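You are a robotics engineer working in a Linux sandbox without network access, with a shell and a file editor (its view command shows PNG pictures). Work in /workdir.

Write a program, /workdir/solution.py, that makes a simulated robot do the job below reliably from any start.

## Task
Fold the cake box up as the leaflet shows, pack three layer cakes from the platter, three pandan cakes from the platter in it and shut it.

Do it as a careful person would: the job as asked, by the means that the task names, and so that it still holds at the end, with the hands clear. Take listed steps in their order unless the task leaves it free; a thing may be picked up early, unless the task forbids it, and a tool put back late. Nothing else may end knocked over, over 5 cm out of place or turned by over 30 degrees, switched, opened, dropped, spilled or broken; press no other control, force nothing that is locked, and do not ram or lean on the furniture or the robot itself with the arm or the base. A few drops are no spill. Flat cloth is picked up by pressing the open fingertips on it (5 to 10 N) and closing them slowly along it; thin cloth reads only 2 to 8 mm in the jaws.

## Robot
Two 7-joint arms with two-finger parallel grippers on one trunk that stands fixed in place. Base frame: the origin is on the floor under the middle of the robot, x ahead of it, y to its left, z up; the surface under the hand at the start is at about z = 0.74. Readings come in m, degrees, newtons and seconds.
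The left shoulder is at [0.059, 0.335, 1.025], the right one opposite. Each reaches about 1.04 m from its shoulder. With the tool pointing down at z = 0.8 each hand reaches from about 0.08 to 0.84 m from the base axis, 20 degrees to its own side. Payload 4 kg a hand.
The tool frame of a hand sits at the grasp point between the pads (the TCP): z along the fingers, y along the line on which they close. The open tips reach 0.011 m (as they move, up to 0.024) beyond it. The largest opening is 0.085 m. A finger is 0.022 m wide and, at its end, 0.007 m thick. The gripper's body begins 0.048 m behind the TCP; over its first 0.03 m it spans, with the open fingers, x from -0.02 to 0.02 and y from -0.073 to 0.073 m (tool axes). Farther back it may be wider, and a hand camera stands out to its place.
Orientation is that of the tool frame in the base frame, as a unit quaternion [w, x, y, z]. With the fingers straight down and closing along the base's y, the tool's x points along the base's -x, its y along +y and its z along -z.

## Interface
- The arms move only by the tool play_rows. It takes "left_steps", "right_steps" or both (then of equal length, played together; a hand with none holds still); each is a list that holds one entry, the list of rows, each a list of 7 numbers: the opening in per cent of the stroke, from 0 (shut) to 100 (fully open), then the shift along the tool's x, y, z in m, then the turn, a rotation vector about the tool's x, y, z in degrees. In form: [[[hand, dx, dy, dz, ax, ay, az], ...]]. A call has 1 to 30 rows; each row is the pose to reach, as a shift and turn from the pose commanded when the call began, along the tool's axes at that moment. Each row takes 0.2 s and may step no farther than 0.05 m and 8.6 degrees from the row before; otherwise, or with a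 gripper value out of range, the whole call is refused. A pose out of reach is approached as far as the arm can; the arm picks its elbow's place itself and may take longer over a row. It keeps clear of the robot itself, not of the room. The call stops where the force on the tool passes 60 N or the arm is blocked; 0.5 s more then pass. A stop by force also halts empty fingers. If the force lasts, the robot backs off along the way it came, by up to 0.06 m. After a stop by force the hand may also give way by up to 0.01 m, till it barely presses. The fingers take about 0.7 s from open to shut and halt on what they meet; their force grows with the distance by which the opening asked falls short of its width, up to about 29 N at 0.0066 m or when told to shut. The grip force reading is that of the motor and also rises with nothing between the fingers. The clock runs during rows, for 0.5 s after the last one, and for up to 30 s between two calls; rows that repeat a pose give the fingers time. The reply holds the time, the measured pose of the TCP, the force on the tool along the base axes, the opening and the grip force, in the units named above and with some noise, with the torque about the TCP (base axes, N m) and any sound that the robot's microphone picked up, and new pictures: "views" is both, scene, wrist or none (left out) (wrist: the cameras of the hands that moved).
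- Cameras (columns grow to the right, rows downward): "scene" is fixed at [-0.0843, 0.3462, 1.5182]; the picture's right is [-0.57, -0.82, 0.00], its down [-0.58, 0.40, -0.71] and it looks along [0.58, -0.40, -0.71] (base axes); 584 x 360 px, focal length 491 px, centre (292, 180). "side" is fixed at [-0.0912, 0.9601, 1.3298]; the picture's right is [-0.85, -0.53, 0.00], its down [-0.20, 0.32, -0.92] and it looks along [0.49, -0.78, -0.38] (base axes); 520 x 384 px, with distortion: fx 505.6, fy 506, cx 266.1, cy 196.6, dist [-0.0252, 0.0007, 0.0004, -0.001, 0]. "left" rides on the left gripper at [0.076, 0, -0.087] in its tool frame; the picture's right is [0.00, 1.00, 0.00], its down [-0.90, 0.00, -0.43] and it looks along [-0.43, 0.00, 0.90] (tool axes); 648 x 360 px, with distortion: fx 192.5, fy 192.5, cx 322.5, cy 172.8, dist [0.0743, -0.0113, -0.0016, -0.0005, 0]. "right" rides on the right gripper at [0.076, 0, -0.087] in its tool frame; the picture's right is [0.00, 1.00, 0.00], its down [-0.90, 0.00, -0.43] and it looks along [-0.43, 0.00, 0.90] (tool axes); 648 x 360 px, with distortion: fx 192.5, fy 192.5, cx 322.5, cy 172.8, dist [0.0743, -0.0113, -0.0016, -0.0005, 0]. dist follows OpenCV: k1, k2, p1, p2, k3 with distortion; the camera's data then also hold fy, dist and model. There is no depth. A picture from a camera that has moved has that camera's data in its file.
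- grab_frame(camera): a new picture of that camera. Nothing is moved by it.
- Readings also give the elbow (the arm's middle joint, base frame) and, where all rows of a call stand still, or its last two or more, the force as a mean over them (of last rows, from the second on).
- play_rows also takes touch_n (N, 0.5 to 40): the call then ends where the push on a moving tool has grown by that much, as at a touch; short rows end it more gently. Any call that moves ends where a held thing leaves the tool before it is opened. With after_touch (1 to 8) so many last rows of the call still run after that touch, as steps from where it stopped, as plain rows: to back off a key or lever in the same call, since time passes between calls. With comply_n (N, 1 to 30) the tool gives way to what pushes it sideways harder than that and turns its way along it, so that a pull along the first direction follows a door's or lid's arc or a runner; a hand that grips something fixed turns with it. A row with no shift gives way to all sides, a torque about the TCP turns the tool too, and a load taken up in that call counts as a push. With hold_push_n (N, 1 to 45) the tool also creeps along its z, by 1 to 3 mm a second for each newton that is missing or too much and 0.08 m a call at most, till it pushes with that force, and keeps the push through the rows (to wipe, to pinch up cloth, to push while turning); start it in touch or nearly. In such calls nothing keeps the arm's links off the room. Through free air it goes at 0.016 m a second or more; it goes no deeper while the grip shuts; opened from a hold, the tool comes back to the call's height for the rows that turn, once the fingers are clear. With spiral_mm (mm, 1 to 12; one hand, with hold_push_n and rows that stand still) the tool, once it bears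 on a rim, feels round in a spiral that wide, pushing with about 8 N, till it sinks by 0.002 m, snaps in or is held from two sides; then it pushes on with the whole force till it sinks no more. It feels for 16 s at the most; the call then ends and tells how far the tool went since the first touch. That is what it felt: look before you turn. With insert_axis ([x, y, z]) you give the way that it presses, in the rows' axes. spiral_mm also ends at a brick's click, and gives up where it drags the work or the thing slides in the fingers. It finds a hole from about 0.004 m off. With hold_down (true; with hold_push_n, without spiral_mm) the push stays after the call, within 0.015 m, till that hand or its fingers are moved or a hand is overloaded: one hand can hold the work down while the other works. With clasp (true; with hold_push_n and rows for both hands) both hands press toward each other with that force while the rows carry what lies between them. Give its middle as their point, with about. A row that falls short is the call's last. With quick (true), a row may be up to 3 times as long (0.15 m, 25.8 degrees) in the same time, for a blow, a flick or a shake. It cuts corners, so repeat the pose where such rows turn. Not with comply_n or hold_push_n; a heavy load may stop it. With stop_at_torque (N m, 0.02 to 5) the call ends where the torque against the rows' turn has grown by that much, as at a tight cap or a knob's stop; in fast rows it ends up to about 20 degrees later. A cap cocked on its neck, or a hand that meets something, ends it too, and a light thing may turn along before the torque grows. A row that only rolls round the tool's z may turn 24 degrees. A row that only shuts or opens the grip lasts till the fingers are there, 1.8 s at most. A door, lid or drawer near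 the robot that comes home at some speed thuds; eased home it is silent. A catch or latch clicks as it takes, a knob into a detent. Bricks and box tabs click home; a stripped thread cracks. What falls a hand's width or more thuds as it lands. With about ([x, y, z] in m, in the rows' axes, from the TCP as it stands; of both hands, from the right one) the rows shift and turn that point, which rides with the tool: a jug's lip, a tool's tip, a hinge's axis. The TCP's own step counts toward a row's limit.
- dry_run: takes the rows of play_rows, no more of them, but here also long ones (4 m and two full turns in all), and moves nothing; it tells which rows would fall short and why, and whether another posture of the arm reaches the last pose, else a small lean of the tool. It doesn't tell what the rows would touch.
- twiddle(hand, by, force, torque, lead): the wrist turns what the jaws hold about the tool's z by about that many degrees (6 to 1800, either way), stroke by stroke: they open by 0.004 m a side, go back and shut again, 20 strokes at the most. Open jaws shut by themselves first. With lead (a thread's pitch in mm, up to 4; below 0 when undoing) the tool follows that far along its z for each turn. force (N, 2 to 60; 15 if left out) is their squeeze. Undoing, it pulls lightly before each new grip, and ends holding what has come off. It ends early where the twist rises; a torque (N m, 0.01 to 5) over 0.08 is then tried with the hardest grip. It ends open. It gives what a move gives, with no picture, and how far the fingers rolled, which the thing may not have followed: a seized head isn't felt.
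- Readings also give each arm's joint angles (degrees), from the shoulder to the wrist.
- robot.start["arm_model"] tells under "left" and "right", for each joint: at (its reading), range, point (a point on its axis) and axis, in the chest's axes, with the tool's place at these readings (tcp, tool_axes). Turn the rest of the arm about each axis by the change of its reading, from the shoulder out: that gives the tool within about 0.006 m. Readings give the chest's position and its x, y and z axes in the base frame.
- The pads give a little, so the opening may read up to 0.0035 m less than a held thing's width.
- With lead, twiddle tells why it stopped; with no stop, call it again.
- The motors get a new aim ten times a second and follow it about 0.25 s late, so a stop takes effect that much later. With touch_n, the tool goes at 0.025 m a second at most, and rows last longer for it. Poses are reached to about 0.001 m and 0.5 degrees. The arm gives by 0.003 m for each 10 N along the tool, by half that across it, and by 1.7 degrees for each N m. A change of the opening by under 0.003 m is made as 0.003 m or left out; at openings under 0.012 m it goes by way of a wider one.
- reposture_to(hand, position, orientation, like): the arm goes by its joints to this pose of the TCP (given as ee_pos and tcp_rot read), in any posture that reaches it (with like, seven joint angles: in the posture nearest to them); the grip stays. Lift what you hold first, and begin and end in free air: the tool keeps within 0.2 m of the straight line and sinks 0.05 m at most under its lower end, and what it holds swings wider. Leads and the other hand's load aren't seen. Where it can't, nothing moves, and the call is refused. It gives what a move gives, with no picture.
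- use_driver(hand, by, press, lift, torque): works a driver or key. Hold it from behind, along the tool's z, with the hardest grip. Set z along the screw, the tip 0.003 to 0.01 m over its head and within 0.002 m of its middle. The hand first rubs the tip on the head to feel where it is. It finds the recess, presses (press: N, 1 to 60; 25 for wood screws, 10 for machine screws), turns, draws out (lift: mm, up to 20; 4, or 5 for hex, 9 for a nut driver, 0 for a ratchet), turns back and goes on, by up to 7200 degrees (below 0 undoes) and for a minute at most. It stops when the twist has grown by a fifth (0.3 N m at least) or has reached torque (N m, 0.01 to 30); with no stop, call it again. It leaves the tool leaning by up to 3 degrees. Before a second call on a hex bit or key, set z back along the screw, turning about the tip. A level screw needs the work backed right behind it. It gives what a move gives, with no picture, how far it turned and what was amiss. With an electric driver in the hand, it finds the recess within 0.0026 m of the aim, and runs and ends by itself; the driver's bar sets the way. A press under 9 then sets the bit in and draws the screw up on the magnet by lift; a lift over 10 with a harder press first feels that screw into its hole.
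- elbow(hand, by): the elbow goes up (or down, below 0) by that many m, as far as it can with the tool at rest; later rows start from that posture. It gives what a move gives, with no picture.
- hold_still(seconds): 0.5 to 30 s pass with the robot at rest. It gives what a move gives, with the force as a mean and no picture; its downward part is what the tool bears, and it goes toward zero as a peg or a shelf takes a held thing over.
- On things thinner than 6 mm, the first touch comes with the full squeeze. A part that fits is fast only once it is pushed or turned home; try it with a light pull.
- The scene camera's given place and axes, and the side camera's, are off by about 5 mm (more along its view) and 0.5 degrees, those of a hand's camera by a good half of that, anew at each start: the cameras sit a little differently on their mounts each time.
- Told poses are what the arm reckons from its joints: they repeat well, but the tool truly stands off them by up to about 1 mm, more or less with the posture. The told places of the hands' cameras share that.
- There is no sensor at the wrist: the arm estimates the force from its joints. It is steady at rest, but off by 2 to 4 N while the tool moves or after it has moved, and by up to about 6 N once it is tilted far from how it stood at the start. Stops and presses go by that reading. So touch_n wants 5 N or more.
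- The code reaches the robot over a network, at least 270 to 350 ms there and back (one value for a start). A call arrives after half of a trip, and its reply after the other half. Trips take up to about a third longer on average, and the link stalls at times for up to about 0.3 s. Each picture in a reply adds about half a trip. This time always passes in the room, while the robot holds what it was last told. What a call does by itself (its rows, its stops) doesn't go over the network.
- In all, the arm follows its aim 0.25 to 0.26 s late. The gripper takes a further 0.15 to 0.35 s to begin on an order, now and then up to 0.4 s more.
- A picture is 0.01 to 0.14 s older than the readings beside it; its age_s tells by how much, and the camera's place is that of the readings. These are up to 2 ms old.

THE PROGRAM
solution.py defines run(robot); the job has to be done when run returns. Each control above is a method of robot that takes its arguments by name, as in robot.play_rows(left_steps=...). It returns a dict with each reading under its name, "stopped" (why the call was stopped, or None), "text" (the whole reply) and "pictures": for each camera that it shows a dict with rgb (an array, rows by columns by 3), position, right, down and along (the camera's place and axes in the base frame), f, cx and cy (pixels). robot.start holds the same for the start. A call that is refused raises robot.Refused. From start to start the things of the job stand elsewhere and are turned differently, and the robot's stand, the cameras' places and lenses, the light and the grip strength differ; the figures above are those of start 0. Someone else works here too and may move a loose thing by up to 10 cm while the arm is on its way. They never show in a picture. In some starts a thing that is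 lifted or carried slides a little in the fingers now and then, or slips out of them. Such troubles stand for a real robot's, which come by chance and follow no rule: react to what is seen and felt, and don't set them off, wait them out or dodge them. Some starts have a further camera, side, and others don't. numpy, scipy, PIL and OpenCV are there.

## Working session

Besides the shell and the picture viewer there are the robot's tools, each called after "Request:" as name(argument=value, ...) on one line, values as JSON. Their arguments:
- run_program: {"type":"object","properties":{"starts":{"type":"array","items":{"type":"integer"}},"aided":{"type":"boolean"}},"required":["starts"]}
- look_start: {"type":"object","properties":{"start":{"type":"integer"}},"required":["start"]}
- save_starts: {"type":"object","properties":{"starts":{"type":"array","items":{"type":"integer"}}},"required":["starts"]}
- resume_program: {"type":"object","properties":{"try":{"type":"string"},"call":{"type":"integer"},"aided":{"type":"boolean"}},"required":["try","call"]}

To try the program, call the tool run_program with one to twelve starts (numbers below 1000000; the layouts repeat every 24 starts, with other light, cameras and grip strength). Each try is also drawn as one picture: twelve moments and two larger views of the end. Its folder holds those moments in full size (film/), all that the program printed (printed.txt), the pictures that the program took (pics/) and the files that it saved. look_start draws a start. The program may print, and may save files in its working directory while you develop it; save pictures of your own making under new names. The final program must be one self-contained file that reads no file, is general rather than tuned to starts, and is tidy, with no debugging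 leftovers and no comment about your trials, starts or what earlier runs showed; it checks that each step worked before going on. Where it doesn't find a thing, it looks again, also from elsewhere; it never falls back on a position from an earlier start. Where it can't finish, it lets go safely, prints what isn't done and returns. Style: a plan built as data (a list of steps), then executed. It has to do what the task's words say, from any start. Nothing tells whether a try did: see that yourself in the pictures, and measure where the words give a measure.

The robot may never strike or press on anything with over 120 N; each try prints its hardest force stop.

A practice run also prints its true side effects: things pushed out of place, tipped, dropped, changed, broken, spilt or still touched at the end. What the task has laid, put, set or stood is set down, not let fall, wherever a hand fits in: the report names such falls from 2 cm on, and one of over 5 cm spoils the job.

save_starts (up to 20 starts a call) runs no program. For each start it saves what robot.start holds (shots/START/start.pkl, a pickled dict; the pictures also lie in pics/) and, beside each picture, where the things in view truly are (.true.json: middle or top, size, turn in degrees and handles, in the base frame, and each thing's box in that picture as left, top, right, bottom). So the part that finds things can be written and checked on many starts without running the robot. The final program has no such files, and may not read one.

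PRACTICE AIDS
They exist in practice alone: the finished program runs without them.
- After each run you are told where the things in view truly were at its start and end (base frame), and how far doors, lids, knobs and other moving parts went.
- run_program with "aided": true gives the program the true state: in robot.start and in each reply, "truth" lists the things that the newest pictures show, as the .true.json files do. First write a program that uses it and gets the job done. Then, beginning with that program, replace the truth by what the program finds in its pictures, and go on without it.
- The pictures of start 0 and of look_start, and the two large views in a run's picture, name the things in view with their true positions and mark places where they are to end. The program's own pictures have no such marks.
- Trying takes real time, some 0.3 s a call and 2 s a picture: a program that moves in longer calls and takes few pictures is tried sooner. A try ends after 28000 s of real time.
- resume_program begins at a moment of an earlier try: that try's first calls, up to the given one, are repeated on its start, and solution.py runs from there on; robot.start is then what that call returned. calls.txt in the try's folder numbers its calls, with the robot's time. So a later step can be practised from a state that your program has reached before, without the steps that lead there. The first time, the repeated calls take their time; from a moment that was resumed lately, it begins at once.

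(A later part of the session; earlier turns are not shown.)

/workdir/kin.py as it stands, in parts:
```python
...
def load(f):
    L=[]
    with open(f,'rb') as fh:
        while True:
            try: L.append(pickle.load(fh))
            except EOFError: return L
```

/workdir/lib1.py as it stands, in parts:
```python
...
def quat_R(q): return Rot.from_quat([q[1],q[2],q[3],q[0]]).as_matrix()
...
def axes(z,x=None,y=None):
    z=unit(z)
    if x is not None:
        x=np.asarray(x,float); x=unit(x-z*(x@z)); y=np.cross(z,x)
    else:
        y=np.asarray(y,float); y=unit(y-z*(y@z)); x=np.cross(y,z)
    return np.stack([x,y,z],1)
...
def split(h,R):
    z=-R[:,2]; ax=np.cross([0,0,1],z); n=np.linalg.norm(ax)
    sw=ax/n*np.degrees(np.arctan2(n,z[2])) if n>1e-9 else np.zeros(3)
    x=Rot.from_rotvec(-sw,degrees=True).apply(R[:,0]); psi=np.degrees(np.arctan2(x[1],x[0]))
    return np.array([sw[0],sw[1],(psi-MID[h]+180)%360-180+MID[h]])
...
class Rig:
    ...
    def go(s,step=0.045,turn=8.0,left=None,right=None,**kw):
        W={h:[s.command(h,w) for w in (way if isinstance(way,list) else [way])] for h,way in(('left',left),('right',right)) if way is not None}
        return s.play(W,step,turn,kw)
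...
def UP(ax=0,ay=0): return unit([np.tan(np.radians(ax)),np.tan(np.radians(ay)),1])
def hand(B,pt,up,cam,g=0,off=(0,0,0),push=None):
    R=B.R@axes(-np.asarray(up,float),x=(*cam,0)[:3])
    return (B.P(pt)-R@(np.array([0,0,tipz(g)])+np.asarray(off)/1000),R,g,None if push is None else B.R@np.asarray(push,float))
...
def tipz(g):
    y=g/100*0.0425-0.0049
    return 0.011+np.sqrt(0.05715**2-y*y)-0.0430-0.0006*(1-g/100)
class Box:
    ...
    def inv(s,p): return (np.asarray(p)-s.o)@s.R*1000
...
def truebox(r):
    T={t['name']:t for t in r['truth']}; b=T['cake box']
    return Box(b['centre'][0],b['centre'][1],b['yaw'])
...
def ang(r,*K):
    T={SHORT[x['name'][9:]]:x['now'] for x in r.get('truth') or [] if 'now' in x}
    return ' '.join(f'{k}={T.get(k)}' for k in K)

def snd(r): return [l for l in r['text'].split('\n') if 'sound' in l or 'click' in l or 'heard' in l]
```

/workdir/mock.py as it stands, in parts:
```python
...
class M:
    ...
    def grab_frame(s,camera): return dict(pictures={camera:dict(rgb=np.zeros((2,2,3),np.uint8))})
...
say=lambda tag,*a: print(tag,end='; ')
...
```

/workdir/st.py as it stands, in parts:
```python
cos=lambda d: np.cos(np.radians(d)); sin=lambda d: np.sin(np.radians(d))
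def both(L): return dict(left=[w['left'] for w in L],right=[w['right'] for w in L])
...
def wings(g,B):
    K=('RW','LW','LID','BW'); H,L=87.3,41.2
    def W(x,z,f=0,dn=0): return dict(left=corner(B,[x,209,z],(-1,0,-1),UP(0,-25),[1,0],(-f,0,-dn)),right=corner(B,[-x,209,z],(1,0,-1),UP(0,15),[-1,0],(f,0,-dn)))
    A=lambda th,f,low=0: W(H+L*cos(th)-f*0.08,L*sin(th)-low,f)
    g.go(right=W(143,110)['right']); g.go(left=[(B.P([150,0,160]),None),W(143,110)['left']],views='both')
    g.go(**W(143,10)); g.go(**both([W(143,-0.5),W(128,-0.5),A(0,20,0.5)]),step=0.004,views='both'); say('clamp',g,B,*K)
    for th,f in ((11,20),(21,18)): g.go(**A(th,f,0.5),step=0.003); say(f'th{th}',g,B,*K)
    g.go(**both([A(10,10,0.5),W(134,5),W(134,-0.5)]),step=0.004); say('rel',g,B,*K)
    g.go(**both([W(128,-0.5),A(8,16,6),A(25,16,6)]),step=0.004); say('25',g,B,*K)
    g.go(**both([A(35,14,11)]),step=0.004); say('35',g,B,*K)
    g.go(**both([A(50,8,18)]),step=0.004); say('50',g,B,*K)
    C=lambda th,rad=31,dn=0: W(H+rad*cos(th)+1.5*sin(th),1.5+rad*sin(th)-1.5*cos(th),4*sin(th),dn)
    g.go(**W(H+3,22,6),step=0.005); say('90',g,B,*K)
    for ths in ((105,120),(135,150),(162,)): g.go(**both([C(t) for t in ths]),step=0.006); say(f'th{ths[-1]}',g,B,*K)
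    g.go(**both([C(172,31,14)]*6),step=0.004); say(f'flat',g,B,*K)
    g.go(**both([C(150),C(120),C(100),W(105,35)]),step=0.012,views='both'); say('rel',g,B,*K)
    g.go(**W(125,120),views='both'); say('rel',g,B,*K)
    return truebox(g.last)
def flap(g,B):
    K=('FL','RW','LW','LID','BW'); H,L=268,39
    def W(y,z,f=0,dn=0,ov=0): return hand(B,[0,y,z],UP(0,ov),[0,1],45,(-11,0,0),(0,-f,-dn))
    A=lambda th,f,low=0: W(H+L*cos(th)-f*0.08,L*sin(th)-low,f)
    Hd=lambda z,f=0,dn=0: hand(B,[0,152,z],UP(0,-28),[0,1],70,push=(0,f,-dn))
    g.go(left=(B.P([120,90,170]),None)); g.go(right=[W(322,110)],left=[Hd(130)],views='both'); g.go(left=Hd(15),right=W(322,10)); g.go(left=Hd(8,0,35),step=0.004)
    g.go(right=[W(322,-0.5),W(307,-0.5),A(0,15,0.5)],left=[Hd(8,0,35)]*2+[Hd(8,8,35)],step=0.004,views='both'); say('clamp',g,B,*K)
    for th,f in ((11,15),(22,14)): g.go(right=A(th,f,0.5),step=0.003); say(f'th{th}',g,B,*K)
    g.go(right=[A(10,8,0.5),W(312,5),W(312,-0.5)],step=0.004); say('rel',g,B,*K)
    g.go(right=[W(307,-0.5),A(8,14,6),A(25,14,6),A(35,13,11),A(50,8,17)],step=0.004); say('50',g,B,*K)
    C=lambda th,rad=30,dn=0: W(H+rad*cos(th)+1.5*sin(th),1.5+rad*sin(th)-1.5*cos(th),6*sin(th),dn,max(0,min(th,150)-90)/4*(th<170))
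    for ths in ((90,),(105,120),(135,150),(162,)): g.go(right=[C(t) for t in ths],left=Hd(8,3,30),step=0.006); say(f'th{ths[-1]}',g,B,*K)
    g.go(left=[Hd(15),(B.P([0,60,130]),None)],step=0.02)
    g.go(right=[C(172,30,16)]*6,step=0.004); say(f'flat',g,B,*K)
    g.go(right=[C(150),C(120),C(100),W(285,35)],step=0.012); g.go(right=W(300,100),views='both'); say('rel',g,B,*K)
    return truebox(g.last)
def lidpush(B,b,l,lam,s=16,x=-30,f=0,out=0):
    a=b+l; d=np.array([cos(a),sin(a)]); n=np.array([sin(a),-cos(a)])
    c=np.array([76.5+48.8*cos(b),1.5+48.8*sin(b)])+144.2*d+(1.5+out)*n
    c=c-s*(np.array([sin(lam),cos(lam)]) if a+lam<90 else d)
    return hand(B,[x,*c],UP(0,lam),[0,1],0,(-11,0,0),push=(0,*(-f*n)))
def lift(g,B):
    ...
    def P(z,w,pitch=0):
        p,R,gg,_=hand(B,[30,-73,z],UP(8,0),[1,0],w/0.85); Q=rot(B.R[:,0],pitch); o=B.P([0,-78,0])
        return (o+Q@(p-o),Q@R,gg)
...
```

```bash
cd /workdir; python3 - <<'EOF'
s=open('st.py').read()
s=s.replace("g.go(**both([A(10,10,0.5),W(134,5),W(134,-0.5)]),step=0.004); say('rel',g,B,*K)","g.go(**both([A(15,8,0.5),W(135,10),W(146,10),W(146,-0.5)]),step=0.005); say('rel',g,B,*K)")
s=s.replace("g.go(right=[A(10,8,0.5),W(312,5),W(312,-0.5)],step=0.004)","g.go(right=[A(15,6,0.5),W(318,10),W(318,-0.5)],step=0.005)")
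s+='''
def TL(x,y,z,psi,w): return (np.array([x,y,z+tipz(w/0.85)]),axes([0,0,-1],x=(cos(psi),sin(psi),0)),w/0.85)
def pack(g,B):
    g.go(right=(B.P([-30,330,260]),None)); r=g.go(left=TL(0.45,0.17,0.97,-90,50),views='both')
    C={n:[t for t in r['truth'] if t['name']==n] for n in('layer cake','pandan cake')}; print({k:len(v) for k,v in C.items()})
    jobs=[(t,30,w,(t['yaw']+180)%180-180,p,B.yaw) for t,w,p in zip(C['layer cake'],(28.5,27.5,26.5),((-52,5),(0,5),(52,5)))]
    jobs+=[(t,40,w,-180,p,B.yaw+90) for t,w,p in zip(C['pandan cake'],(38.5,37.5,36.5),((-33,47),(33,47),(0,-35)))]
    for t,W,w,psi,p,psi2 in jobs:
        x,y,_=t['centre']; X,Y,_=B.P([*p,0]); z=0.753
        g.go(left=[TL(x,y,0.83,psi,W+14),TL(x,y,0.785,psi,W+14)],views='wrist'); g.go(left=TL(x,y,z,psi,W+14),step=0.015)
        r=g.go(left=[TL(x,y,z,psi,W+4)]*2); f0=r['left_gripper_force']
        r=g.go(left=[TL(x,y,z,psi,w)]*3); s=f"{t['name']} ask {w} f0 {f0} got {r['left_width']} {r['left_gripper_force']}"
        r=g.go(left=[TL(x,y,0.83,psi,w)],step=0.02,views='wrist'); s+=f" up {r['left_width']} {r['left_gripper_force']}"
        g.go(left=[TL(X,Y,0.83,psi2,w)],step=0.035); r=g.go(left=TL(X,Y,z-0.0005,psi2,w),step=0.015); s+=f" down {r['left_width']} {r['left_gripper_force']}"
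        g.go(left=[TL(X,Y,z-0.0005,psi2,W+5)]*3); r=g.go(left=TL(X,Y,0.85,psi2,W+5),step=0.02,views='wrist')
        print(s,[np.round(B.inv(u['centre'])) for u in r['truth'] if u['name']==t['name'] and np.linalg.norm(B.inv(u['centre'])[:2]-p)<25])
'''
open('st.py','w').write(s)
EOF
cat > e1.py <<'EOF'
def main(robot):
    g=Rig(robot); B=truebox(robot.start)
    B=wings(g,B)
    B=flap(g,B)
    B=lift(g,B)
    pack(g,B)
EOF
cat lib1.py st.py e1.py > solution.py; python3 mock.py 039 7 2>&1 | tail -40
```

```text
clamp; th11; th21; rel; 25; 35; 50; 90; th120; th150; th162; flat; rel; rel; clamp; th11; th22; rel; 50; th90; th120; th150; th162; flat; rel; pinch 0.0452
pitch; under; b42; b68; b90; back; free; {'layer cake': 3, 'pandan cake': 3}
layer cake ask 28.5 f0 0.1 got 0.0452 0.1 up 0.0452 0.1 down 0.0452 0.1 []
layer cake ask 27.5 f0 0.1 got 0.0452 0.1 up 0.0452 0.1 down 0.0452 0.1 []
layer cake ask 26.5 f0 0.1 got 0.0452 0.1 up 0.0452 0.1 down 0.0452 0.1 []
pandan cake ask 38.5 f0 0.1 got 0.0452 0.1 up 0.0452 0.1 down 0.0452 0.1 []
pandan cake ask 37.5 f0 0.1 got 0.0452 0.1 up 0.0452 0.1 down 0.0452 0.1 []
pandan cake ask 36.5 f0 0.1 got 0.0452 0.1 up 0.0452 0.1 down 0.0452 0.1 []

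calls 102 time 201.40000000000006
```

Request:
resume_program(try="039_start0", call=104, aided=true)

```text
start 0: the program ran to its end; ended at 480 s after 104 calls; force stops 0; side effects: layer cake broken; picture: runs/042_start0/film.png
truly, at the start (base frame, m): cake box middle [0.507, -0.184, 0.741], turned -159.0 degrees; layer cake middle [0.502, 0.212, 0.755], turned -82.0 degrees; cake box inside top [0.507, -0.185, 0.743], turned -159.0 degrees; layer cake middle [0.363, 0.197, 0.755], turned -80.0 degrees; layer cake middle [0.433, 0.204, 0.755], turned -89.0 degrees; pandan cake middle [0.37, 0.127, 0.755], turned -84.0 degrees; pandan cake middle [0.51, 0.142, 0.755], turned 16.0 degrees; pandan cake middle [0.44, 0.135, 0.755], turned -34.0 degrees; platter middle [0.436, 0.171, 0.746], turned -84.0 degrees; cake box front wall middle [0.47, -0.089, 0.741], turned to -0.0 degrees (shut 90.0, open 0.0); cake box right front ear middle [0.362, -0.13, 0.741], turned to -0.0 degrees (shut 90.0, open 0.0); cake box wall top middle [0.46, -0.064, 0.741], turned to -0.0 degrees (shut 90.0, open 0.0); cake box right side middle [0.399, -0.226, 0.741], turned to 0.0 degrees (shut 90.0, open 0.0); cake box inner wall middle [0.45, -0.038, 0.741], turned to 0.0 degrees (shut 90.0, open 0.0); cake box left front ear middle [0.578, -0.046, 0.741], turned to -0.0 degrees (shut 90.0, open 0.0); cake box back wall middle [0.544, -0.278, 0.741], turned to -0.0 degrees (shut 90.0, open 0.0)
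truly, at the end (base frame, m): cake box middle [0.42, -0.083, 0.741], turned -177.0 degrees; layer cake middle [0.474, -0.085, 0.754], turned -177.0 degrees; cake box inside top [0.42, -0.085, 0.743], turned -177.0 degrees; layer cake middle [0.383, 0.181, 0.754], turned -80.0 degrees; layer cake middle [0.369, -0.091, 0.754], turned -177.0 degrees; pandan cake middle [0.456, -0.129, 0.754], turned 10.0 degrees; pandan cake middle [0.39, -0.133, 0.754], turned 110.0 degrees; pandan cake middle [0.419, -0.049, 0.754], turned 60.0 degrees; cake box wall top middle [0.416, -0.01, 0.791], turned to 80.5 degrees (shut 90.0, open 0.0); cake box inner wall middle [0.416, -0.014, 0.768], turned to 98.6 degrees (shut 90.0, open 0.0); cake box front wall middle [0.416, -0.007, 0.766], turned to 89.5 degrees (shut 90.0, open 0.0); cake box left side middle [0.511, -0.078, 0.766], turned to 91.5 degrees (shut 90.0, open 0.0); cake box right side middle [0.328, -0.089, 0.766], turned to 88.9 degrees (shut 90.0, open 0.0); cake box right back ear middle [0.36, -0.16, 0.766], turned to 91.3 degrees (shut 90.0, open 0.0); cake box left back ear middle [0.487, -0.153, 0.765], turned to 90.8 degrees (shut 90.0, open 0.0); cake box lid flap middle [0.432, -0.301, 0.868], turned to 99.2 degrees (shut 90.0, open 0.0)
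truly, parts that move: cake box front wall turns from 90 (shut) to 0 (open) degrees: -0 at the start, -0 to 90.4 on the way, 89.5 at the end; cake box right front ear turns from 90 (shut) to 0 (open) degrees: -0 at the start, -0 to 89.9 on the way, 89.6 at the end; cake box wall top turns from 90 (shut) to 0 (open) degrees: -0 at the start, -0 to 82.4 on the way, 80.5 at the end; cake box right side turns from 90 (shut) to 0 (open) degrees: 0 at the start, 0 to 89 on the way, 88.9 at the end; cake box inner wall turns from 90 (shut) to 0 (open) degrees: 0 at the start, 0 to 98.6 on the way, 98.6 at the end; cake box left front ear turns from 90 (shut) to 0 (open) degrees: -0 at the start, -0 to -0 on the way, -0 at the end; cake box back wall turns from 90 (shut) to 0 (open) degrees: -0 at the start, -0.1 to 35.8 on the way, 35.8 at the end; cake box left side turns from 90 (shut) to 0 (open) degrees: 91.5 at the start, 91.5 to 91.5 on the way, 91.5 at the end
5 LID=0.0 BW=-0.0 (13 -4 2 3 t0) l[-2,0,6] r[2,5,16]
th150 RW=148.8 LW=137.8 LID=0.0 BW=-0.0 (18 -4 2 3 t0) l[-2,1,4] r[-1,2,5]
th162 RW=158.1 LW=147.7 LID=0.0 BW=-0.0 (18 -4 2 3 t0) l[-1,0,2] r[-1,1,5]
flat RW=172.0 LW=172.0 LID=0.0 BW=-0.0 (18 -4 2 3 t0) l[-1,0,12] r[0,2,8]
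rel RW=96.3 LW=94.0 LID=-0.0 BW=-0.0 (18 -4 1 3 t0) l[-1,1,-2] r[0,0,-1]
rel RW=96.3 LW=94.0 LID=-0.0 BW=-0.0 (18 -4 1 3 t0) l[-2,1,0] r[0,0,-1]
clamp FL=0.0 RW=96.2 LW=94.0 LID=0.1 BW=-0.1 (0 0 2 0 t0) l[-1,-9,35] r[-1,19,0]
th11 FL=10.2 RW=96.2 LW=94.0 LID=0.1 BW=-0.1 (0 0 2 0 t0) l[-1,-8,34] r[-2,18,-1]
th22 FL=22.5 RW=96.2 LW=94.0 LID=0.1 BW=-0.1 (0 0 2 0 t0) l[-1,-8,34] r[-2,17,1]
rel FL=7.3 RW=96.2 LW=94.0 LID=0.1 BW=-0.1 (0 0 2 0 t0) l[-1,-8,34] r[-1,2,0]
50 FL=33.2 RW=96.2 LW=94.0 LID=0.1 BW=-0.1 (0 0 2 0 t0) l[-1,-8,34] r[2,24,10]
th90 FL=92.2 RW=96.2 LW=94.0 LID=0.1 BW=-0.1 (0 0 2 0 t0) l[-1,-4,30] r[1,5,-2]
th120 FL=121.2 RW=96.2 LW=94.0 LID=0.1 BW=-0.1 (0 0 2 0 t0) l[-1,-4,30] r[0,4,0]
th150 FL=149.0 RW=96.2 LW=94.0 LID=0.1 BW=-0.1 (0 0 2 0 t0) l[-1,-4,30] r[0,3,3]
th162 FL=159.5 RW=96.2 LW=94.0 LID=0.1 BW=-0.1 (0 0 2 0 t0) l[-1,-4,31] r[-1,1,3]
flat FL=172.0 RW=96.2 LW=94.0 LID=-0.0 BW=-0.0 (1 -1 2 0 t0) l[-2,0,-1] r[-1,1,16]
rel FL=99.3 RW=None LW=None LID=0.0 BW=-0.0 (3 -6 2 0 t0) l[-2,1,-1] r[-1,2,-1]
pinch 0.0096
pitch BW=None LID=-0.4 FL=99.2 RW=None LW=None (-0 -2 20 0 t13) l[-2,1,-2] r[0,0,-1]
under BW=None LID=5.3 FL=99.2 RW=None LW=94.0 (-1 2 2 0 t0) l[0,-1,0] r[0,1,0]
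b42 BW=None LID=13.1 FL=99.2 RW=None LW=94.0 (-1 2 3 0 t1) l[-1,-2,-1] r[1,1,-1]
b68 BW=None LID=11.1 FL=99.2 RW=None LW=94.0 (-1 1 3 0 t1) l[-1,-1,-2] r[-1,2,-1]
b90 BW=None LID=12.7 FL=99.2 RW=None LW=94.0 (-1 1 3 0 t1) l[0,-1,0] r[0,2,-1]
back BW=None LID=1.9 FL=99.2 RW=None LW=94.0 (-1 2 2 0 t0) l[-2,0,-1] r[0,-1,0]
free BW=None LID=None FL=99.2 RW=None LW=94.0 (-1 1 1 0 t0) l[-1,-1,-2] r[-1,0,-1]
{'layer cake': 3, 'pandan cake': 3}
layer cake ask 28.5 f0 0.0 got 0.0287 1.4 up 0.0287 1.2 down 0.0287 1.4 [array([-54.,   5.,  14.])]
layer cake ask 27.5 f0 2.6 got 0.0287 1.8 up 0.0275 0.0 down 0.0275 0.2 []
layer cake ask 26.5 f0 0.1 got 0.0275 2.0 up 0.0275 2.3 down 0.0275 2.0 [array([51.,  5., 14.])]
pandan cake ask 38.5 f0 1.1 got 0.0391 0.7 up 0.0389 0.3 down 0.0389 0.4 [array([-34.,  48.,  14.])]
pandan cake ask 37.5 f0 0.0 got 0.0371 1.0 up 0.0371 1.1 down 0.0371 1.0 [array([33., 48., 14.])]
pandan cake ask 36.5 f0 0.0 got 0.0371 2.0 up 0.0368 2.0 down 0.0368 1.8 [array([ -1., -34.,  14.])]
```

```bash
cd /workdir; head -16 runs/042_start0/printed.txt; ls runs/042_start0/pics | grep left.png | tail -20; python3 - <<'EOF'
import cv2,glob,numpy as np
F=sorted(glob.glob('/workdir/runs/042_start0/pics/*_left.png'))[-19:]
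I=[cv2.imread(f) for f in F]
cv2.imwrite('/workdir/v/a.png',np.vstack([np.hstack(I[i:i+2]) for i in (0,2,4,6)]))
EOF
```

```text
clamp RW=0.0 LW=0.4 LID=0.0 BW=-0.0 (4 1 2 1 t0) l[18,0,0] r[-17,-1,,1]
th11 RW=-0.1 LW=-0.2 LID=-0.0 BW=-0.0 (13 -2 2 -1 t0) l[-2,-2,-1] r[0,1,-1]
th21 RW=-0.1 LW=-0.2 LID=-0.0 BW=-0.0 (13 -2 2 -1 t0) l[-3,0,-3] r[0,2,0]
rel RW=-0.1 LW=-0.2 LID=-0.0 BW=-0.0 (13 -2 2 -1 t0) l[-2,-1,-1] r[0,1,1]
25 RW=10.7 LW=11.3 LID=0.3 BW=0.3 (11 -5 2 2 t1) l[17,1,-2] r[-18,,1,-1]
35 RW=21.3 LW=22.6 LID=0.0 BW=-0.0 (11 -6 2 3 t0) l[18,-1,0] r[-17,,0,,1]
50 RW=23.2 LW=28.5 LID=0.0 BW=-0.0 (11 -5 2 3 t0) l[17,-2,1] r[-18,,0,,4]
90 RW=95.1 LW=71.0 LID=0.0 BW=-0.0 (13 -4 2 3 t0) l[1,-6,19] r[-14,,2,22]
th120 RW=115.9 LW=109.5 LID=0.0 BW=-0.0 (13 -4 2 3 t0) l[-2,0,6] r[2,5,16]
th150 RW=148.8 LW=137.8 LID=0.0 BW=-0.0 (18 -4 2 3 t0) l[-2,1,4] r[-1,2,5]
th162 RW=158.1 LW=147.7 LID=0.0 BW=-0.0 (18 -4 2 3 t0) l[-1,0,2] r[-1,1,5]
flat RW=172.0 LW=172.0 LID=0.0 BW=-0.0 (18 -4 2 3 t0) l[-1,0,12] r[0,2,8]
rel RW=96.3 LW=94.0 LID=-0.0 BW=-0.0 (18 -4 1 3 t0) l[-1,1,-2] r[0,0,-1]
rel RW=96.3 LW=94.0 LID=-0.0 BW=-0.0 (18 -4 1 3 t0) l[-2,1,0] r[0,0,-1]
clamp FL=0.0 RW=96.2 LW=94.0 LID=0.1 BW=-0.1 (0 0 2 0 t0) l[-1,-9,35] r[-1,19,0]
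th11 FL=10.2 RW=96.2 LW=94.0 LID=0.1 BW=-0.1 (0 0 2 0 t0) l[-1,-8,34] r[-2,18,-1]
188_left.png
190_left.png
191_left.png
195_left.png
199_left.png
201_left.png
205_left.png
209_left.png
210_left.png
215_left.png
219_left.png
220_left.png
226_left.png
230_left.png
231_left.png
235_left.png
240_left.png
241_left.png
245_left.png
249_left.png
```

View /workdir/v/a.png

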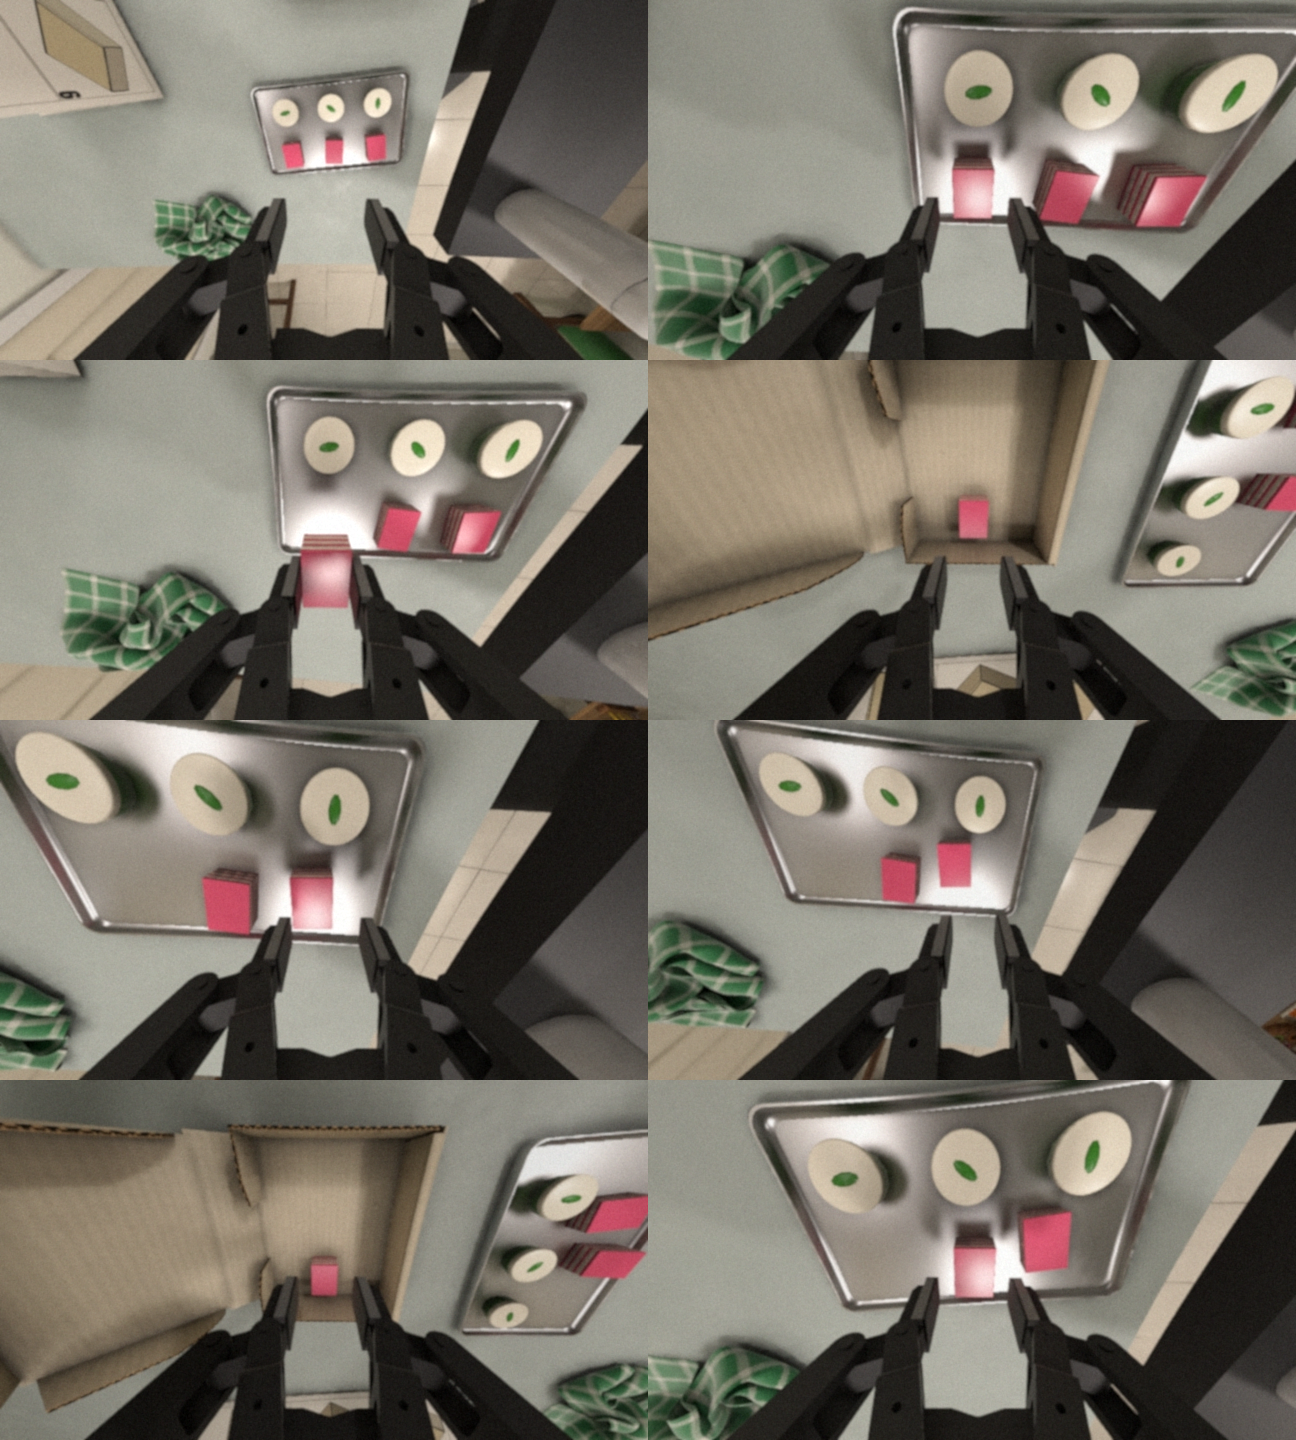

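```bash
cd /workdir; python3 - <<'EOF'
from kin import load
import numpy as np
L=load('runs/042_start0/log.pkl')
for i,e in enumerate(L):
    r=e['r']
    if i<44: continue
    c=[t['centre'] for t in r.get('truth') or [] if t['name']=='layer cake']
    print(i,r['clock'],r['left_ee_pos'],r['left_width'],r['left_gripper_force'],r['left_wrist_force'],c,[l for l in r['text'].split('\n') if 'heard' in l or 'stop' in l])
    if i>72: break
EOF
```

```text
44 355.7 [0.3818, -0.0111, 0.7841] 0.0096 28.9 [1.6, -0.4, -1.4] [[0.502, 0.212, 0.755], [0.363, 0.197, 0.755], [0.433, 0.204, 0.755]] []
45 358.1 [0.3821, -0.0111, 0.7817] 0.0452 0.2 [1.8, -1.7, -1.5] [[0.502, 0.212, 0.755], [0.363, 0.197, 0.755], [0.433, 0.204, 0.755]] []
46 359.5 [0.3817, -0.0108, 0.8914] 0.0452 0.0 [1.2, 0.8, -1.5] [[0.502, 0.212, 0.755], [0.363, 0.197, 0.755], [0.433, 0.204, 0.755]] []
47 360.8 [0.3814, -0.0108, 0.8915] 0.0452 0.0 [1.0, 0.0, -2.0] [[0.502, 0.212, 0.755], [0.363, 0.197, 0.755], [0.433, 0.204, 0.755]] []
48 364.0 [0.4492, 0.1703, 0.9916] 0.0505 0.1 [0.8, -0.9, -0.9] [[0.502, 0.212, 0.755], [0.363, 0.197, 0.755], [0.433, 0.204, 0.755]] []
49 366.2 [0.5014, 0.2114, 0.807] 0.0444 0.0 [0.8, 0.3, -0.6] [[0.502, 0.212, 0.755], [0.363, 0.197, 0.755], [0.433, 0.204, 0.755]] []
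50 367.9 [0.5012, 0.2117, 0.7748] 0.0444 0.1 [1.8, -0.3, -1.6] [[0.502, 0.212, 0.755], [0.363, 0.197, 0.755], [0.433, 0.204, 0.755]] []
51 369.6 [0.5016, 0.212, 0.7763] 0.0345 0.0 [2.1, 0.0, -2.3] [[0.502, 0.212, 0.755], [0.363, 0.197, 0.755], [0.433, 0.204, 0.755]] []
52 371.3 [0.5013, 0.212, 0.7771] 0.0287 1.4 [1.3, -0.3, -2.4] [[0.502, 0.212, 0.756], [0.363, 0.197, 0.755], [0.433, 0.204, 0.755]] []
53 373.6 [0.5015, 0.2121, 0.8531] 0.0287 1.2 [2.2, 1.5, -2.0] [[0.502, 0.212, 0.831], [0.363, 0.197, 0.755], [0.433, 0.204, 0.755]] []
54 377.8 [0.4726, -0.0844, 0.8545] 0.0287 0.8 [1.2, 0.2, -2.1] [[0.474, -0.086, 0.833], [0.363, 0.197, 0.755], [0.433, 0.204, 0.755]] []
55 379.8 [0.4724, -0.0843, 0.7767] 0.0287 1.4 [1.5, 1.3, -0.5] [[0.473, -0.085, 0.755], [0.363, 0.197, 0.755], [0.433, 0.204, 0.755]] []
56 381.4 [0.4724, -0.0842, 0.7759] 0.0348 0.0 [1.8, 1.4, 0.1] [[0.474, -0.085, 0.754], [0.363, 0.197, 0.755], [0.433, 0.204, 0.755]] []
57 384.0 [0.4727, -0.0848, 0.8731] 0.0348 0.1 [1.1, 1.3, -1.2] [[0.474, -0.085, 0.754], [0.363, 0.197, 0.755], [0.433, 0.204, 0.755]] []
58 387.8 [0.3622, 0.1972, 0.8066] 0.0435 0.2 [1.1, 1.2, -2.6] [[0.474, -0.085, 0.754], [0.381, 0.188, 0.755], [0.433, 0.204, 0.755]] []
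59 389.4 [0.3654, 0.1974, 0.7796] 0.0455 3.9 [3.4, 2.6, 11.6] [[0.474, -0.085, 0.754], [0.39, 0.183, 0.752], [0.433, 0.204, 0.755]] []
60 390.6 [0.3657, 0.1962, 0.7808] 0.0357 2.6 [3.1, 1.6, 10.7] [[0.474, -0.085, 0.754], [0.384, 0.18, 0.752], [0.432, 0.204, 0.755]] []
61 392.4 [0.3653, 0.1963, 0.7819] 0.0287 1.8 [1.9, 1.3, 12.3] [[0.474, -0.085, 0.754], [0.383, 0.18, 0.751], [0.432, 0.204, 0.755]] []
62 394.0 [0.3625, 0.1976, 0.8536] 0.0275 0.0 [1.3, -0.4, -1.8] [[0.474, -0.085, 0.754], [0.383, 0.181, 0.754], [0.432, 0.204, 0.755]] []
63 397.7 [0.42, -0.0875, 0.8534] 0.0275 0.1 [0.2, 0.3, -0.5] [[0.474, -0.085, 0.754], [0.383, 0.181, 0.754], [0.432, 0.204, 0.755]] []
64 399.9 [0.4198, -0.0874, 0.7754] 0.0275 0.2 [2.7, -0.1, 0.3] [[0.474, -0.085, 0.754], [0.383, 0.181, 0.754], [0.432, 0.204, 0.755]] []
65 401.5 [0.4199, -0.0874, 0.7756] 0.0357 0.0 [2.6, 0.0, 0.2] [[0.474, -0.085, 0.754], [0.383, 0.181, 0.754], [0.432, 0.204, 0.755]] []
66 403.3 [0.4209, -0.0873, 0.8737] 0.0357 0.0 [1.8, 0.6, -2.9] [[0.474, -0.085, 0.754], [0.383, 0.181, 0.754], [0.432, 0.204, 0.755]] []
67 406.9 [0.4324, 0.2048, 0.8068] 0.0444 0.1 [1.7, 1.1, 0.3] [[0.474, -0.085, 0.754], [0.383, 0.181, 0.754], [0.432, 0.204, 0.755]] []
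68 408.6 [0.4324, 0.2049, 0.7748] 0.0444 0.0 [1.5, 1.1, -1.0] [[0.474, -0.085, 0.754], [0.383, 0.181, 0.754], [0.432, 0.204, 0.755]] []
69 409.8 [0.4324, 0.2046, 0.7763] 0.0345 0.1 [1.4, 1.0, -1.4] [[0.474, -0.085, 0.754], [0.383, 0.181, 0.754], [0.432, 0.204, 0.755]] []
70 411.6 [0.4323, 0.2046, 0.7762] 0.0275 2.0 [1.5, 0.9, -1.2] [[0.474, -0.085, 0.754], [0.383, 0.181, 0.754], [0.433, 0.204, 0.755]] []
71 413.3 [0.4319, 0.2044, 0.8541] 0.0275 2.3 [0.9, 0.7, -1.7] [[0.474, -0.085, 0.754], [0.383, 0.181, 0.754], [0.433, 0.204, 0.833]] []
72 416.6 [0.3684, -0.0907, 0.8535] 0.0275 2.1 [2.3, 1.2, -0.8] [[0.474, -0.085, 0.754], [0.383, 0.181, 0.754], [0.369, -0.092, 0.833]] []
73 418.8 [0.368, -0.0905, 0.7761] 0.0275 2.0 [2.0, 1.3, 1.3] [[0.474, -0.085, 0.754], [0.383, 0.181, 0.754], [0.369, -0.091, 0.755]] []
```

```bash
cd /workdir; python3 - <<'EOF'
from kin import load
import numpy as np
exec(open('lib1.py').read())
B=Box(0.44,-0.092,180)
for run in('040','041','042'):
    L=load(f'runs/{run}_start0/log.pkl')
    for i,e in enumerate(L[:10]):
        if i<2: continue
        r=e['r']; s=f'{run} {i} '
        for h,sg in(('left',-1),('right',1)):
            R=quat_R(r[h+'_tcp_rot']); p=np.array(r[h+'_ee_pos'])
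            V=np.array([B.inv(p+R@[a*0.011,b*0.007,tipz(0)]) for a in(1,-1) for b in(1,-1)])
            v=V[np.argmax(V@[sg,0,-1])]
            s+=f'{h[0]} {np.round(v,1)} low {V[:,2].min():.1f} F{np.round(np.array(r[h+"_wrist_force"])@B.R)} tilt {np.degrees(np.arcsin(R[2,0])):.1f} | '
        print(s,ang(r,'RW','LW'))
EOF
```

```text
040 2 l [142.9 209.1   9.7] low 9.7 F[-1. -0. -0.] tilt 0.1 | r [-143.3  209.1   10.8] low 10.8 F[ 1. -0. -0.] tilt -0.1 |  RW=0.1 LW=0.4
040 3 l [128.6 208.7  -1.3] low -1.3 F[22.  1. -1.] tilt 0.6 | r [-126.8  208.7   -0.2] low -0.2 F[-22.  -1.   1.] tilt 0.0 |  RW=0.0 LW=0.6
040 4 l [127.2 209.2   7.9] low 7.9 F[22. -1. -2.] tilt 0.7 | r [-125.6  207.8    8.9] low 8.9 F[-22.  -1.   1.] tilt 0.1 |  RW=13.6 LW=13.0
040 5 l [121.  209.4  21.6] low 21.6 F[18. -2.  5.] tilt 0.1 | r [-122.2  207.7   18.3] low 18.2 F[-18.   0.   4.] tilt -0.2 |  RW=34.4 LW=27.4
040 6 l [102.3 206.7  25.1] low 24.7 F[-2. -0. -2.] tilt -1.3 | r [-107.6  206.6   19.7] low 18.9 F[-0.  1. -0.] tilt -1.9 |  RW=12.1 LW=7.9
040 7 l [138.6 208.9  -0.3] low -0.3 F[-1. -1. -1.] tilt 0.0 | r [-139.   209.5    2. ] low 1.9 F[-1.  1.  3.] tilt -0.2 |  RW=12.1 LW=2.9
040 8 l [107.4 208.3  19.1] low 18.9 F[-1. -1. -1.] tilt -0.4 | r [-109.6  208.5   18.4] low 18.1 F[ 0.  0. -1.] tilt -0.7 |  RW=12.2 LW=6.6
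040 9 l [ 85.5 208.3  32.5] low 32.5 F[-1. -1. -2.] tilt 0.2 | r [-86.1 208.4  32.6] low 32.3 F[-1.  0.  0.] tilt -0.7 |  RW=12.2 LW=6.6
041 2 l [143.2 209.3  10.1] low 10.1 F[-2.  0. -1.] tilt 0.1 | r [-142.6  209.2   10.3] low 10.3 F[ 0.  0. -1.] tilt -0.1 |  RW=0.1 LW=0.4
041 3 l [128.4 209.8  -0.6] low -0.6 F[19.  0. -1.] tilt 0.8 | r [-127.4  208.2    0.3] low 0.3 F[-18.  -1.   0.] tilt -0.1 |  RW=0.2 LW=1.1
041 4 l [127.  209.3   8.1] low 8.1 F[18. -1. -1.] tilt 0.5 | r [-125.8  207.9    7.2] low 7.2 F[-18.   0.  -0.] tilt 0.0 |  RW=12.6 LW=11.6
041 5 l [124.6 210.4  16.1] low 16.1 F[16.  1. -0.] tilt 0.2 | r [-123.4  207.5   14.8] low 14.7 F[-16.  -1.   1.] tilt -0.3 |  RW=24.6 LW=22.5
041 6 l [134.  209.1   1.4] low 1.3 F[-1. -1.  3.] tilt -0.2 | r [-134.2  209.3   -0.1] low -0.2 F[-1.  0.  0.] tilt -0.3 |  RW=2.3 LW=5.7
041 7 l [107.7 207.   13.5] low 13.2 F[-1. -1. -1.] tilt -0.7 | r [-112.3  206.7    8.3] low 7.7 F[-1. -0. -1.] tilt -1.6 |  RW=5.5 LW=5.8
041 8 l [106.6 207.1  14.3] low 14.0 F[-1.  0.  0.] tilt -0.7 | r [-110.6  207.1   10.1] low 9.5 F[-1.  1. -1.] tilt -1.6 |  RW=5.5 LW=5.8
041 9 l [105.7 207.3  14.9] low 14.8 F[-1. -0.  1.] tilt -0.2 | r [-107.7  208.4   12.4] low 12.0 F[-1.  1. -1.] tilt -0.9 |  RW=5.5 LW=5.8
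042 2 l [143.5 209.5  10.4] low 10.4 F[-1. -1. -1.] tilt 0.1 | r [-142.9  208.4   10.1] low 10.0 F[ 0.  0. -1.] tilt -0.2 |  RW=0.1 LW=0.4
042 3 l [128.7 210.4  -0.6] low -0.6 F[18.  1. -0.] tilt 0.4 | r [-126.5  207.8   -0.6] low -0.6 F[-17.  -1.   1.] tilt -0.1 |  RW=0.0 LW=0.4
042 4 l [107.4 206.9   9.5] low 9.1 F[-2. -2. -1.] tilt -1.1 | r [-112.3  207.     3.7] low 2.9 F[ 0.  1. -1.] tilt -2.0 |  RW=-0.1 LW=-0.2
042 5 l [107.3 206.5  16.8] low 16.4 F[-3. -0. -3.] tilt -1.1 | r [-112.6  207.2   11.1] low 10.3 F[-0.  2. -0.] tilt -2.1 |  RW=-0.1 LW=-0.2
042 6 l [146.4 209.9  -0.7] low -0.7 F[-2. -1. -1.] tilt 0.1 | r [-145.9  209.3    0.1] low 0.1 F[-0.  1.  1.] tilt -0.1 |  RW=-0.1 LW=-0.2
042 7 l [127.7 210.6  10.6] low 10.6 F[17.  1. -2.] tilt 0.7 | r [-125.3  208.7   12. ] low 12.0 F[-18.   0.  -1.] tilt 0.5 |  RW=10.7 LW=11.3
042 8 l [125.5 210.5  13.4] low 13.4 F[18. -1. -0.] tilt 0.7 | r [-123.5  208.4   15.1] low 15.1 F[-17.   0.   1.] tilt 0.5 |  RW=21.3 LW=22.6
042 9 l [124.9 211.1  14.7] low 14.7 F[17. -2.  1.] tilt 0.9 | r [-121.4  208.5   19. ] low 19.0 F[-18.  -0.   4.] tilt 1.0 |  RW=23.2 LW=28.5
```

```bash
cd /workdir; cat >> st.py <<'EOF'
def close(g,B):
    K=('BW','LID','FL','RW','LW')
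    S=lambda y,z: hand(B,[0,y,z],UP(0,-40),[0,1],70,(11,0,0))
    p,R,_,_=lidpush(B,36,0,5,12,0)
    g.go(left=[(B.P([0,-120,150]),None),S(-100,110)],right=(B.P([0,290,220]),R,0)); g.go(left=[S(-100,42),S(-79,42)],right=(p+B.R@[0,0.025,0],R,0),step=0.025,views='both'); say('ready',g,B,*K)
    for L in (((36,0,5,12),(50,4,5,15),(65,9,5,18)),((80,12,5,22),(88,16,5,28)),((88,30,0,35),(88,42,0,35)),((88,52,0,30),),((88,62,0,28),),((88,72,0,24),),((88,78,0,22),),((88,84,0,20),)):
        r=g.go(right=[lidpush(B,*a,0,f=2) for a in L],step=0.012,views='both'); say(f'{L[-1][:2]}',g,B,*K); print(snd(r))
    for f in (5,12,25):
        r=g.go(right=[lidpush(B,90,90,0,18,0,f=f)]*3,step=0.005,views='both'); say(f'press{f}',g,B,*K); print(snd(r))
    g.go(right=lidpush(B,90,90,0,18,0,out=5),step=0.004); r=g.go(right=(B.P([0,0,200]),None),left=S(-120,100),views='both'); say('free',g,B,*K); print(snd(r))
    g.r.hold_still(seconds=20); g.last=g.r.grab_frame(camera='right'); print(ang(g.last,*K))
EOF
cat > e1.py <<'EOF'
def main(robot):
    g=Rig(robot); B=truebox(robot.start)
    close(g,B)
EOF
cat lib1.py st.py e1.py > solution.py; python3 mock.py 042 0 2>&1 | tail -40; tail -2 runs/042_start0/calls.txt
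```

```text
ready; (65, 9); []
(88, 16); []
(88, 42); []
(88, 52); []
(88, 62); []
gap -6 row 1/2
ABORT hands would touch

calls 7 time 14.600000000000001
207 477.9 s play_rows
208 479.8 s play_rows
```

```bash
cd /workdir; python3 - <<'EOF'
s=open('st.py').read()
s=s.replace("""        r=g.go(right=[lidpush(B,*a,0,f=2) for a in L]""","""        if L[0][1]==62: g.go(left=S(-130,50),step=0.02)
        r=g.go(right=[lidpush(B,*a,0,f=2) for a in L]""")
s=s.replace("left=S(-120,100),views","left=S(-130,70),views")
open('st.py','w').write(s)
EOF
cat lib1.py st.py e1.py > solution.py; python3 mock.py 042 0 2>&1 | tail -12
```

```text
(88, 52); []
(88, 62); []
(88, 72); []
(88, 78); []
(88, 84); []
press5; []
press12; []
press25; []
free; []
BW=None LID=None FL=None RW=None LW=None

calls 16 time 27.8
```

Request:
resume_program(try="042_start0", call=208, aided=true)

```text
start 0: the program ran to its end; ended at 534 s after 18 calls; force stops 0; side effects: layer cake broken; picture: runs/043_start0/film.png
truly, at the start (base frame, m): cake box middle [0.507, -0.184, 0.741], turned -159.0 degrees; layer cake middle [0.502, 0.212, 0.755], turned -82.0 degrees; cake box inside top [0.507, -0.185, 0.743], turned -159.0 degrees; layer cake middle [0.363, 0.197, 0.755], turned -80.0 degrees; layer cake middle [0.433, 0.204, 0.755], turned -89.0 degrees; pandan cake middle [0.37, 0.127, 0.755], turned -84.0 degrees; pandan cake middle [0.51, 0.142, 0.755], turned 16.0 degrees; pandan cake middle [0.44, 0.135, 0.755], turned -34.0 degrees; platter middle [0.436, 0.171, 0.746], turned -84.0 degrees; cake box front wall middle [0.47, -0.089, 0.741], turned to -0.0 degrees (shut 90.0, open 0.0); cake box right front ear middle [0.362, -0.13, 0.741], turned to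 -0.0 degrees (shut 90.0, open 0.0); cake box wall top middle [0.46, -0.064, 0.741], turned to -0.0 degrees (shut 90.0, open 0.0); cake box right side middle [0.399, -0.226, 0.741], turned to 0.0 degrees (shut 90.0, open 0.0); cake box inner wall middle [0.45, -0.038, 0.741], turned to 0.0 degrees (shut 90.0, open 0.0); cake box left front ear middle [0.578, -0.046, 0.741], turned to -0.0 degrees (shut 90.0, open 0.0); cake box back wall middle [0.544, -0.278, 0.741], turned to -0.0 degrees (shut 90.0, open 0.0)
truly, at the end (base frame, m): cake box middle [0.42, -0.079, 0.741], turned -177.0 degrees; layer cake middle [0.474, -0.081, 0.754], turned -177.0 degrees; cake box inside top [0.42, -0.081, 0.743], turned -177.0 degrees; layer cake middle [0.383, 0.181, 0.754], turned -80.0 degrees; layer cake middle [0.369, -0.087, 0.754], turned -177.0 degrees; pandan cake middle [0.456, -0.125, 0.754], turned 9.0 degrees; pandan cake middle [0.39, -0.129, 0.754], turned 109.0 degrees; pandan cake middle [0.419, -0.044, 0.754], turned 59.0 degrees; cake box lid flap middle [0.423, -0.132, 0.91], turned to 98.8 degrees (shut 90.0, open 0.0); cake box wall top middle [0.417, -0.006, 0.791], turned to 80.5 degrees (shut 90.0, open 0.0); cake box front wall middle [0.417, -0.002, 0.766], turned to 89.5 degrees (shut 90.0, open 0.0); cake box inner wall middle [0.417, -0.009, 0.768], turned to 98.6 degrees (shut 90.0, open 0.0); cake box lid middle [0.424, -0.168, 0.849], turned to 53.9 degrees (shut 90.0, open 0.0); platter middle [0.436, 0.171, 0.746], turned -84.0 degrees; cake box right lid wing middle [0.339, -0.153, 0.847], turned to 96.0 degrees (shut 90.0, open 0.0); cake box left lid wing middle [0.509, -0.145, 0.847], turned to 94.0 degrees (shut 90.0, open 0.0)
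truly, parts that move: cake box front wall turns from 90 (shut) to 0 (open) degrees: -0 at the start, -0 to 90.4 on the way, 89.5 at the end; cake box right front ear turns from 90 (shut) to 0 (open) degrees: -0 at the start, -0 to -0 on the way, -0 at the end; cake box wall top turns from 90 (shut) to 0 (open) degrees: -0 at the start, -0 to 82.4 on the way, 80.5 at the end; cake box right side turns from 90 (shut) to 0 (open) degrees: 0 at the start, 0 to 89.6 on the way, 89.6 at the end; cake box inner wall turns from 90 (shut) to 0 (open) degrees: 0 at the start, 0 to 98.6 on the way, 98.6 at the end; cake box left front ear turns from 90 (shut) to 0 (open) degrees: -0 at the start, -0 to -0 on the way, -0 at the end; cake box back wall turns from 90 (shut) to 0 (open) degrees: -0 at the start, -0.1 to 35.8 on the way, 35.8 at the end; cake box left side turns from 90 (shut) to 0 (open) degrees: 91.5 at the start, 91.5 to 91.5 on the way, 91.5 at the end
ready BW=None LID=0.1 FL=99.2 RW=96.1 LW=None (0 1 1 0 t0) l[-2,0,-2] r[-1,0,-1]
(65, 9) BW=None LID=3.9 FL=99.2 RW=96.1 LW=94.0 (0 1 1 0 t0) l[-2,0,-2] r[0,1,0]
[]
(88, 16) BW=None LID=13.0 FL=99.2 RW=96.1 LW=94.0 (0 0 1 0 t0) l[-2,0,-2] r[0,0,1]
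[]
(88, 42) BW=None LID=38.6 FL=99.2 RW=96.1 LW=94.0 (0 0 2 0 t0) l[-1,-1,-2] r[0,2,0]
[]
(88, 52) BW=None LID=48.8 FL=99.2 RW=96.1 LW=94.0 (0 0 1 0 t0) l[-1,-1,-2] r[0,2,0]
[]
(88, 62) BW=None LID=58.3 FL=99.2 RW=96.1 LW=94.0 (-0 -2 1 0 t0) l[-1,1,-1] r[-1,2,1]
[]
(88, 72) BW=None LID=68.2 FL=99.2 RW=96.1 LW=94.0 (-0 -4 1 0 t0) l[-1,1,-1] r[-1,1,0]
[]
(88, 78) BW=None LID=74.7 FL=99.2 RW=96.1 LW=94.0 (-0 -4 1 0 t0) l[-1,1,-1] r[-1,1,1]
[]
(88, 84) BW=None LID=80.9 FL=99.1 RW=96.1 LW=94.0 (-0 -4 1 0 t0) l[-1,1,-1] r[-1,2,1]
[]
press5 BW=None LID=90.1 FL=99.0 RW=96.1 LW=94.0 (-0 -4 1 0 t0) l[-1,1,-1] r[0,2,1]
[]
press12 BW=None LID=92.5 FL=98.9 RW=96.1 LW=94.0 (-0 -4 1 0 t0) l[-1,1,-1] r[0,1,1]
[]
press25 BW=None LID=92.4 FL=99.1 RW=96.1 LW=94.0 (-0 -4 1 0 t0) l[-1,1,-1] r[0,1,12]
[]
free BW=None LID=53.9 FL=98.8 RW=96.0 LW=94.0 (-0 -4 1 0 t0) l[-3,0,-1] r[-1,0,-1]
[]
BW=None LID=53.9 FL=98.8 RW=96.0 LW=94.0
```

```bash
cd /workdir; ls runs/043_start0/pics | tr '\n' ' '; python3 - <<'EOF'
import cv2,glob,numpy as np,json
F=sorted(glob.glob('/workdir/runs/043_start0/pics/*_right.png'))
S=sorted(glob.glob('/workdir/runs/043_start0/pics/*_scene.png'))
I=[cv2.imread(f) for f in F]; J=[cv2.resize(cv2.imread(f)[60:300,180:612],(648,360)) for f in S]
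cv2.imwrite('/workdir/v/a.png',np.vstack([np.hstack([I[i],J[i]]) for i in (4,6,9,11)]))
EOF
```

```text
255_left.json 255_left.png 257_left.json 257_left.png 257_right.json 257_right.png 257_scene.json 257_scene.png 258_right.json 258_right.png 258_scene.json 258_scene.png 259_right.json 259_right.png 259_scene.json 259_scene.png 260_right.json 260_right.png 260_scene.json 260_scene.png 261_right.json 261_right.png 261_scene.json 261_scene.png 263_right.json 263_right.png 263_scene.json 263_scene.png 264_right.json 264_right.png 264_scene.json 264_scene.png 265_right.json 265_right.png 265_scene.json 265_scene.png 266_right.json 266_right.png 266_scene.json 266_scene.png 267_right.json 267_right.png 267_scene.json 267_scene.png 268_right.json 268_right.png 268_scene.json 268_scene.png 269_right.json 269_right.png 269_scene.json 269_scene.png 271_left.json 271_left.png 271_right.json 271_right.png 271_scene.json 271_scene.png 273_right.json 273_right.png 
```

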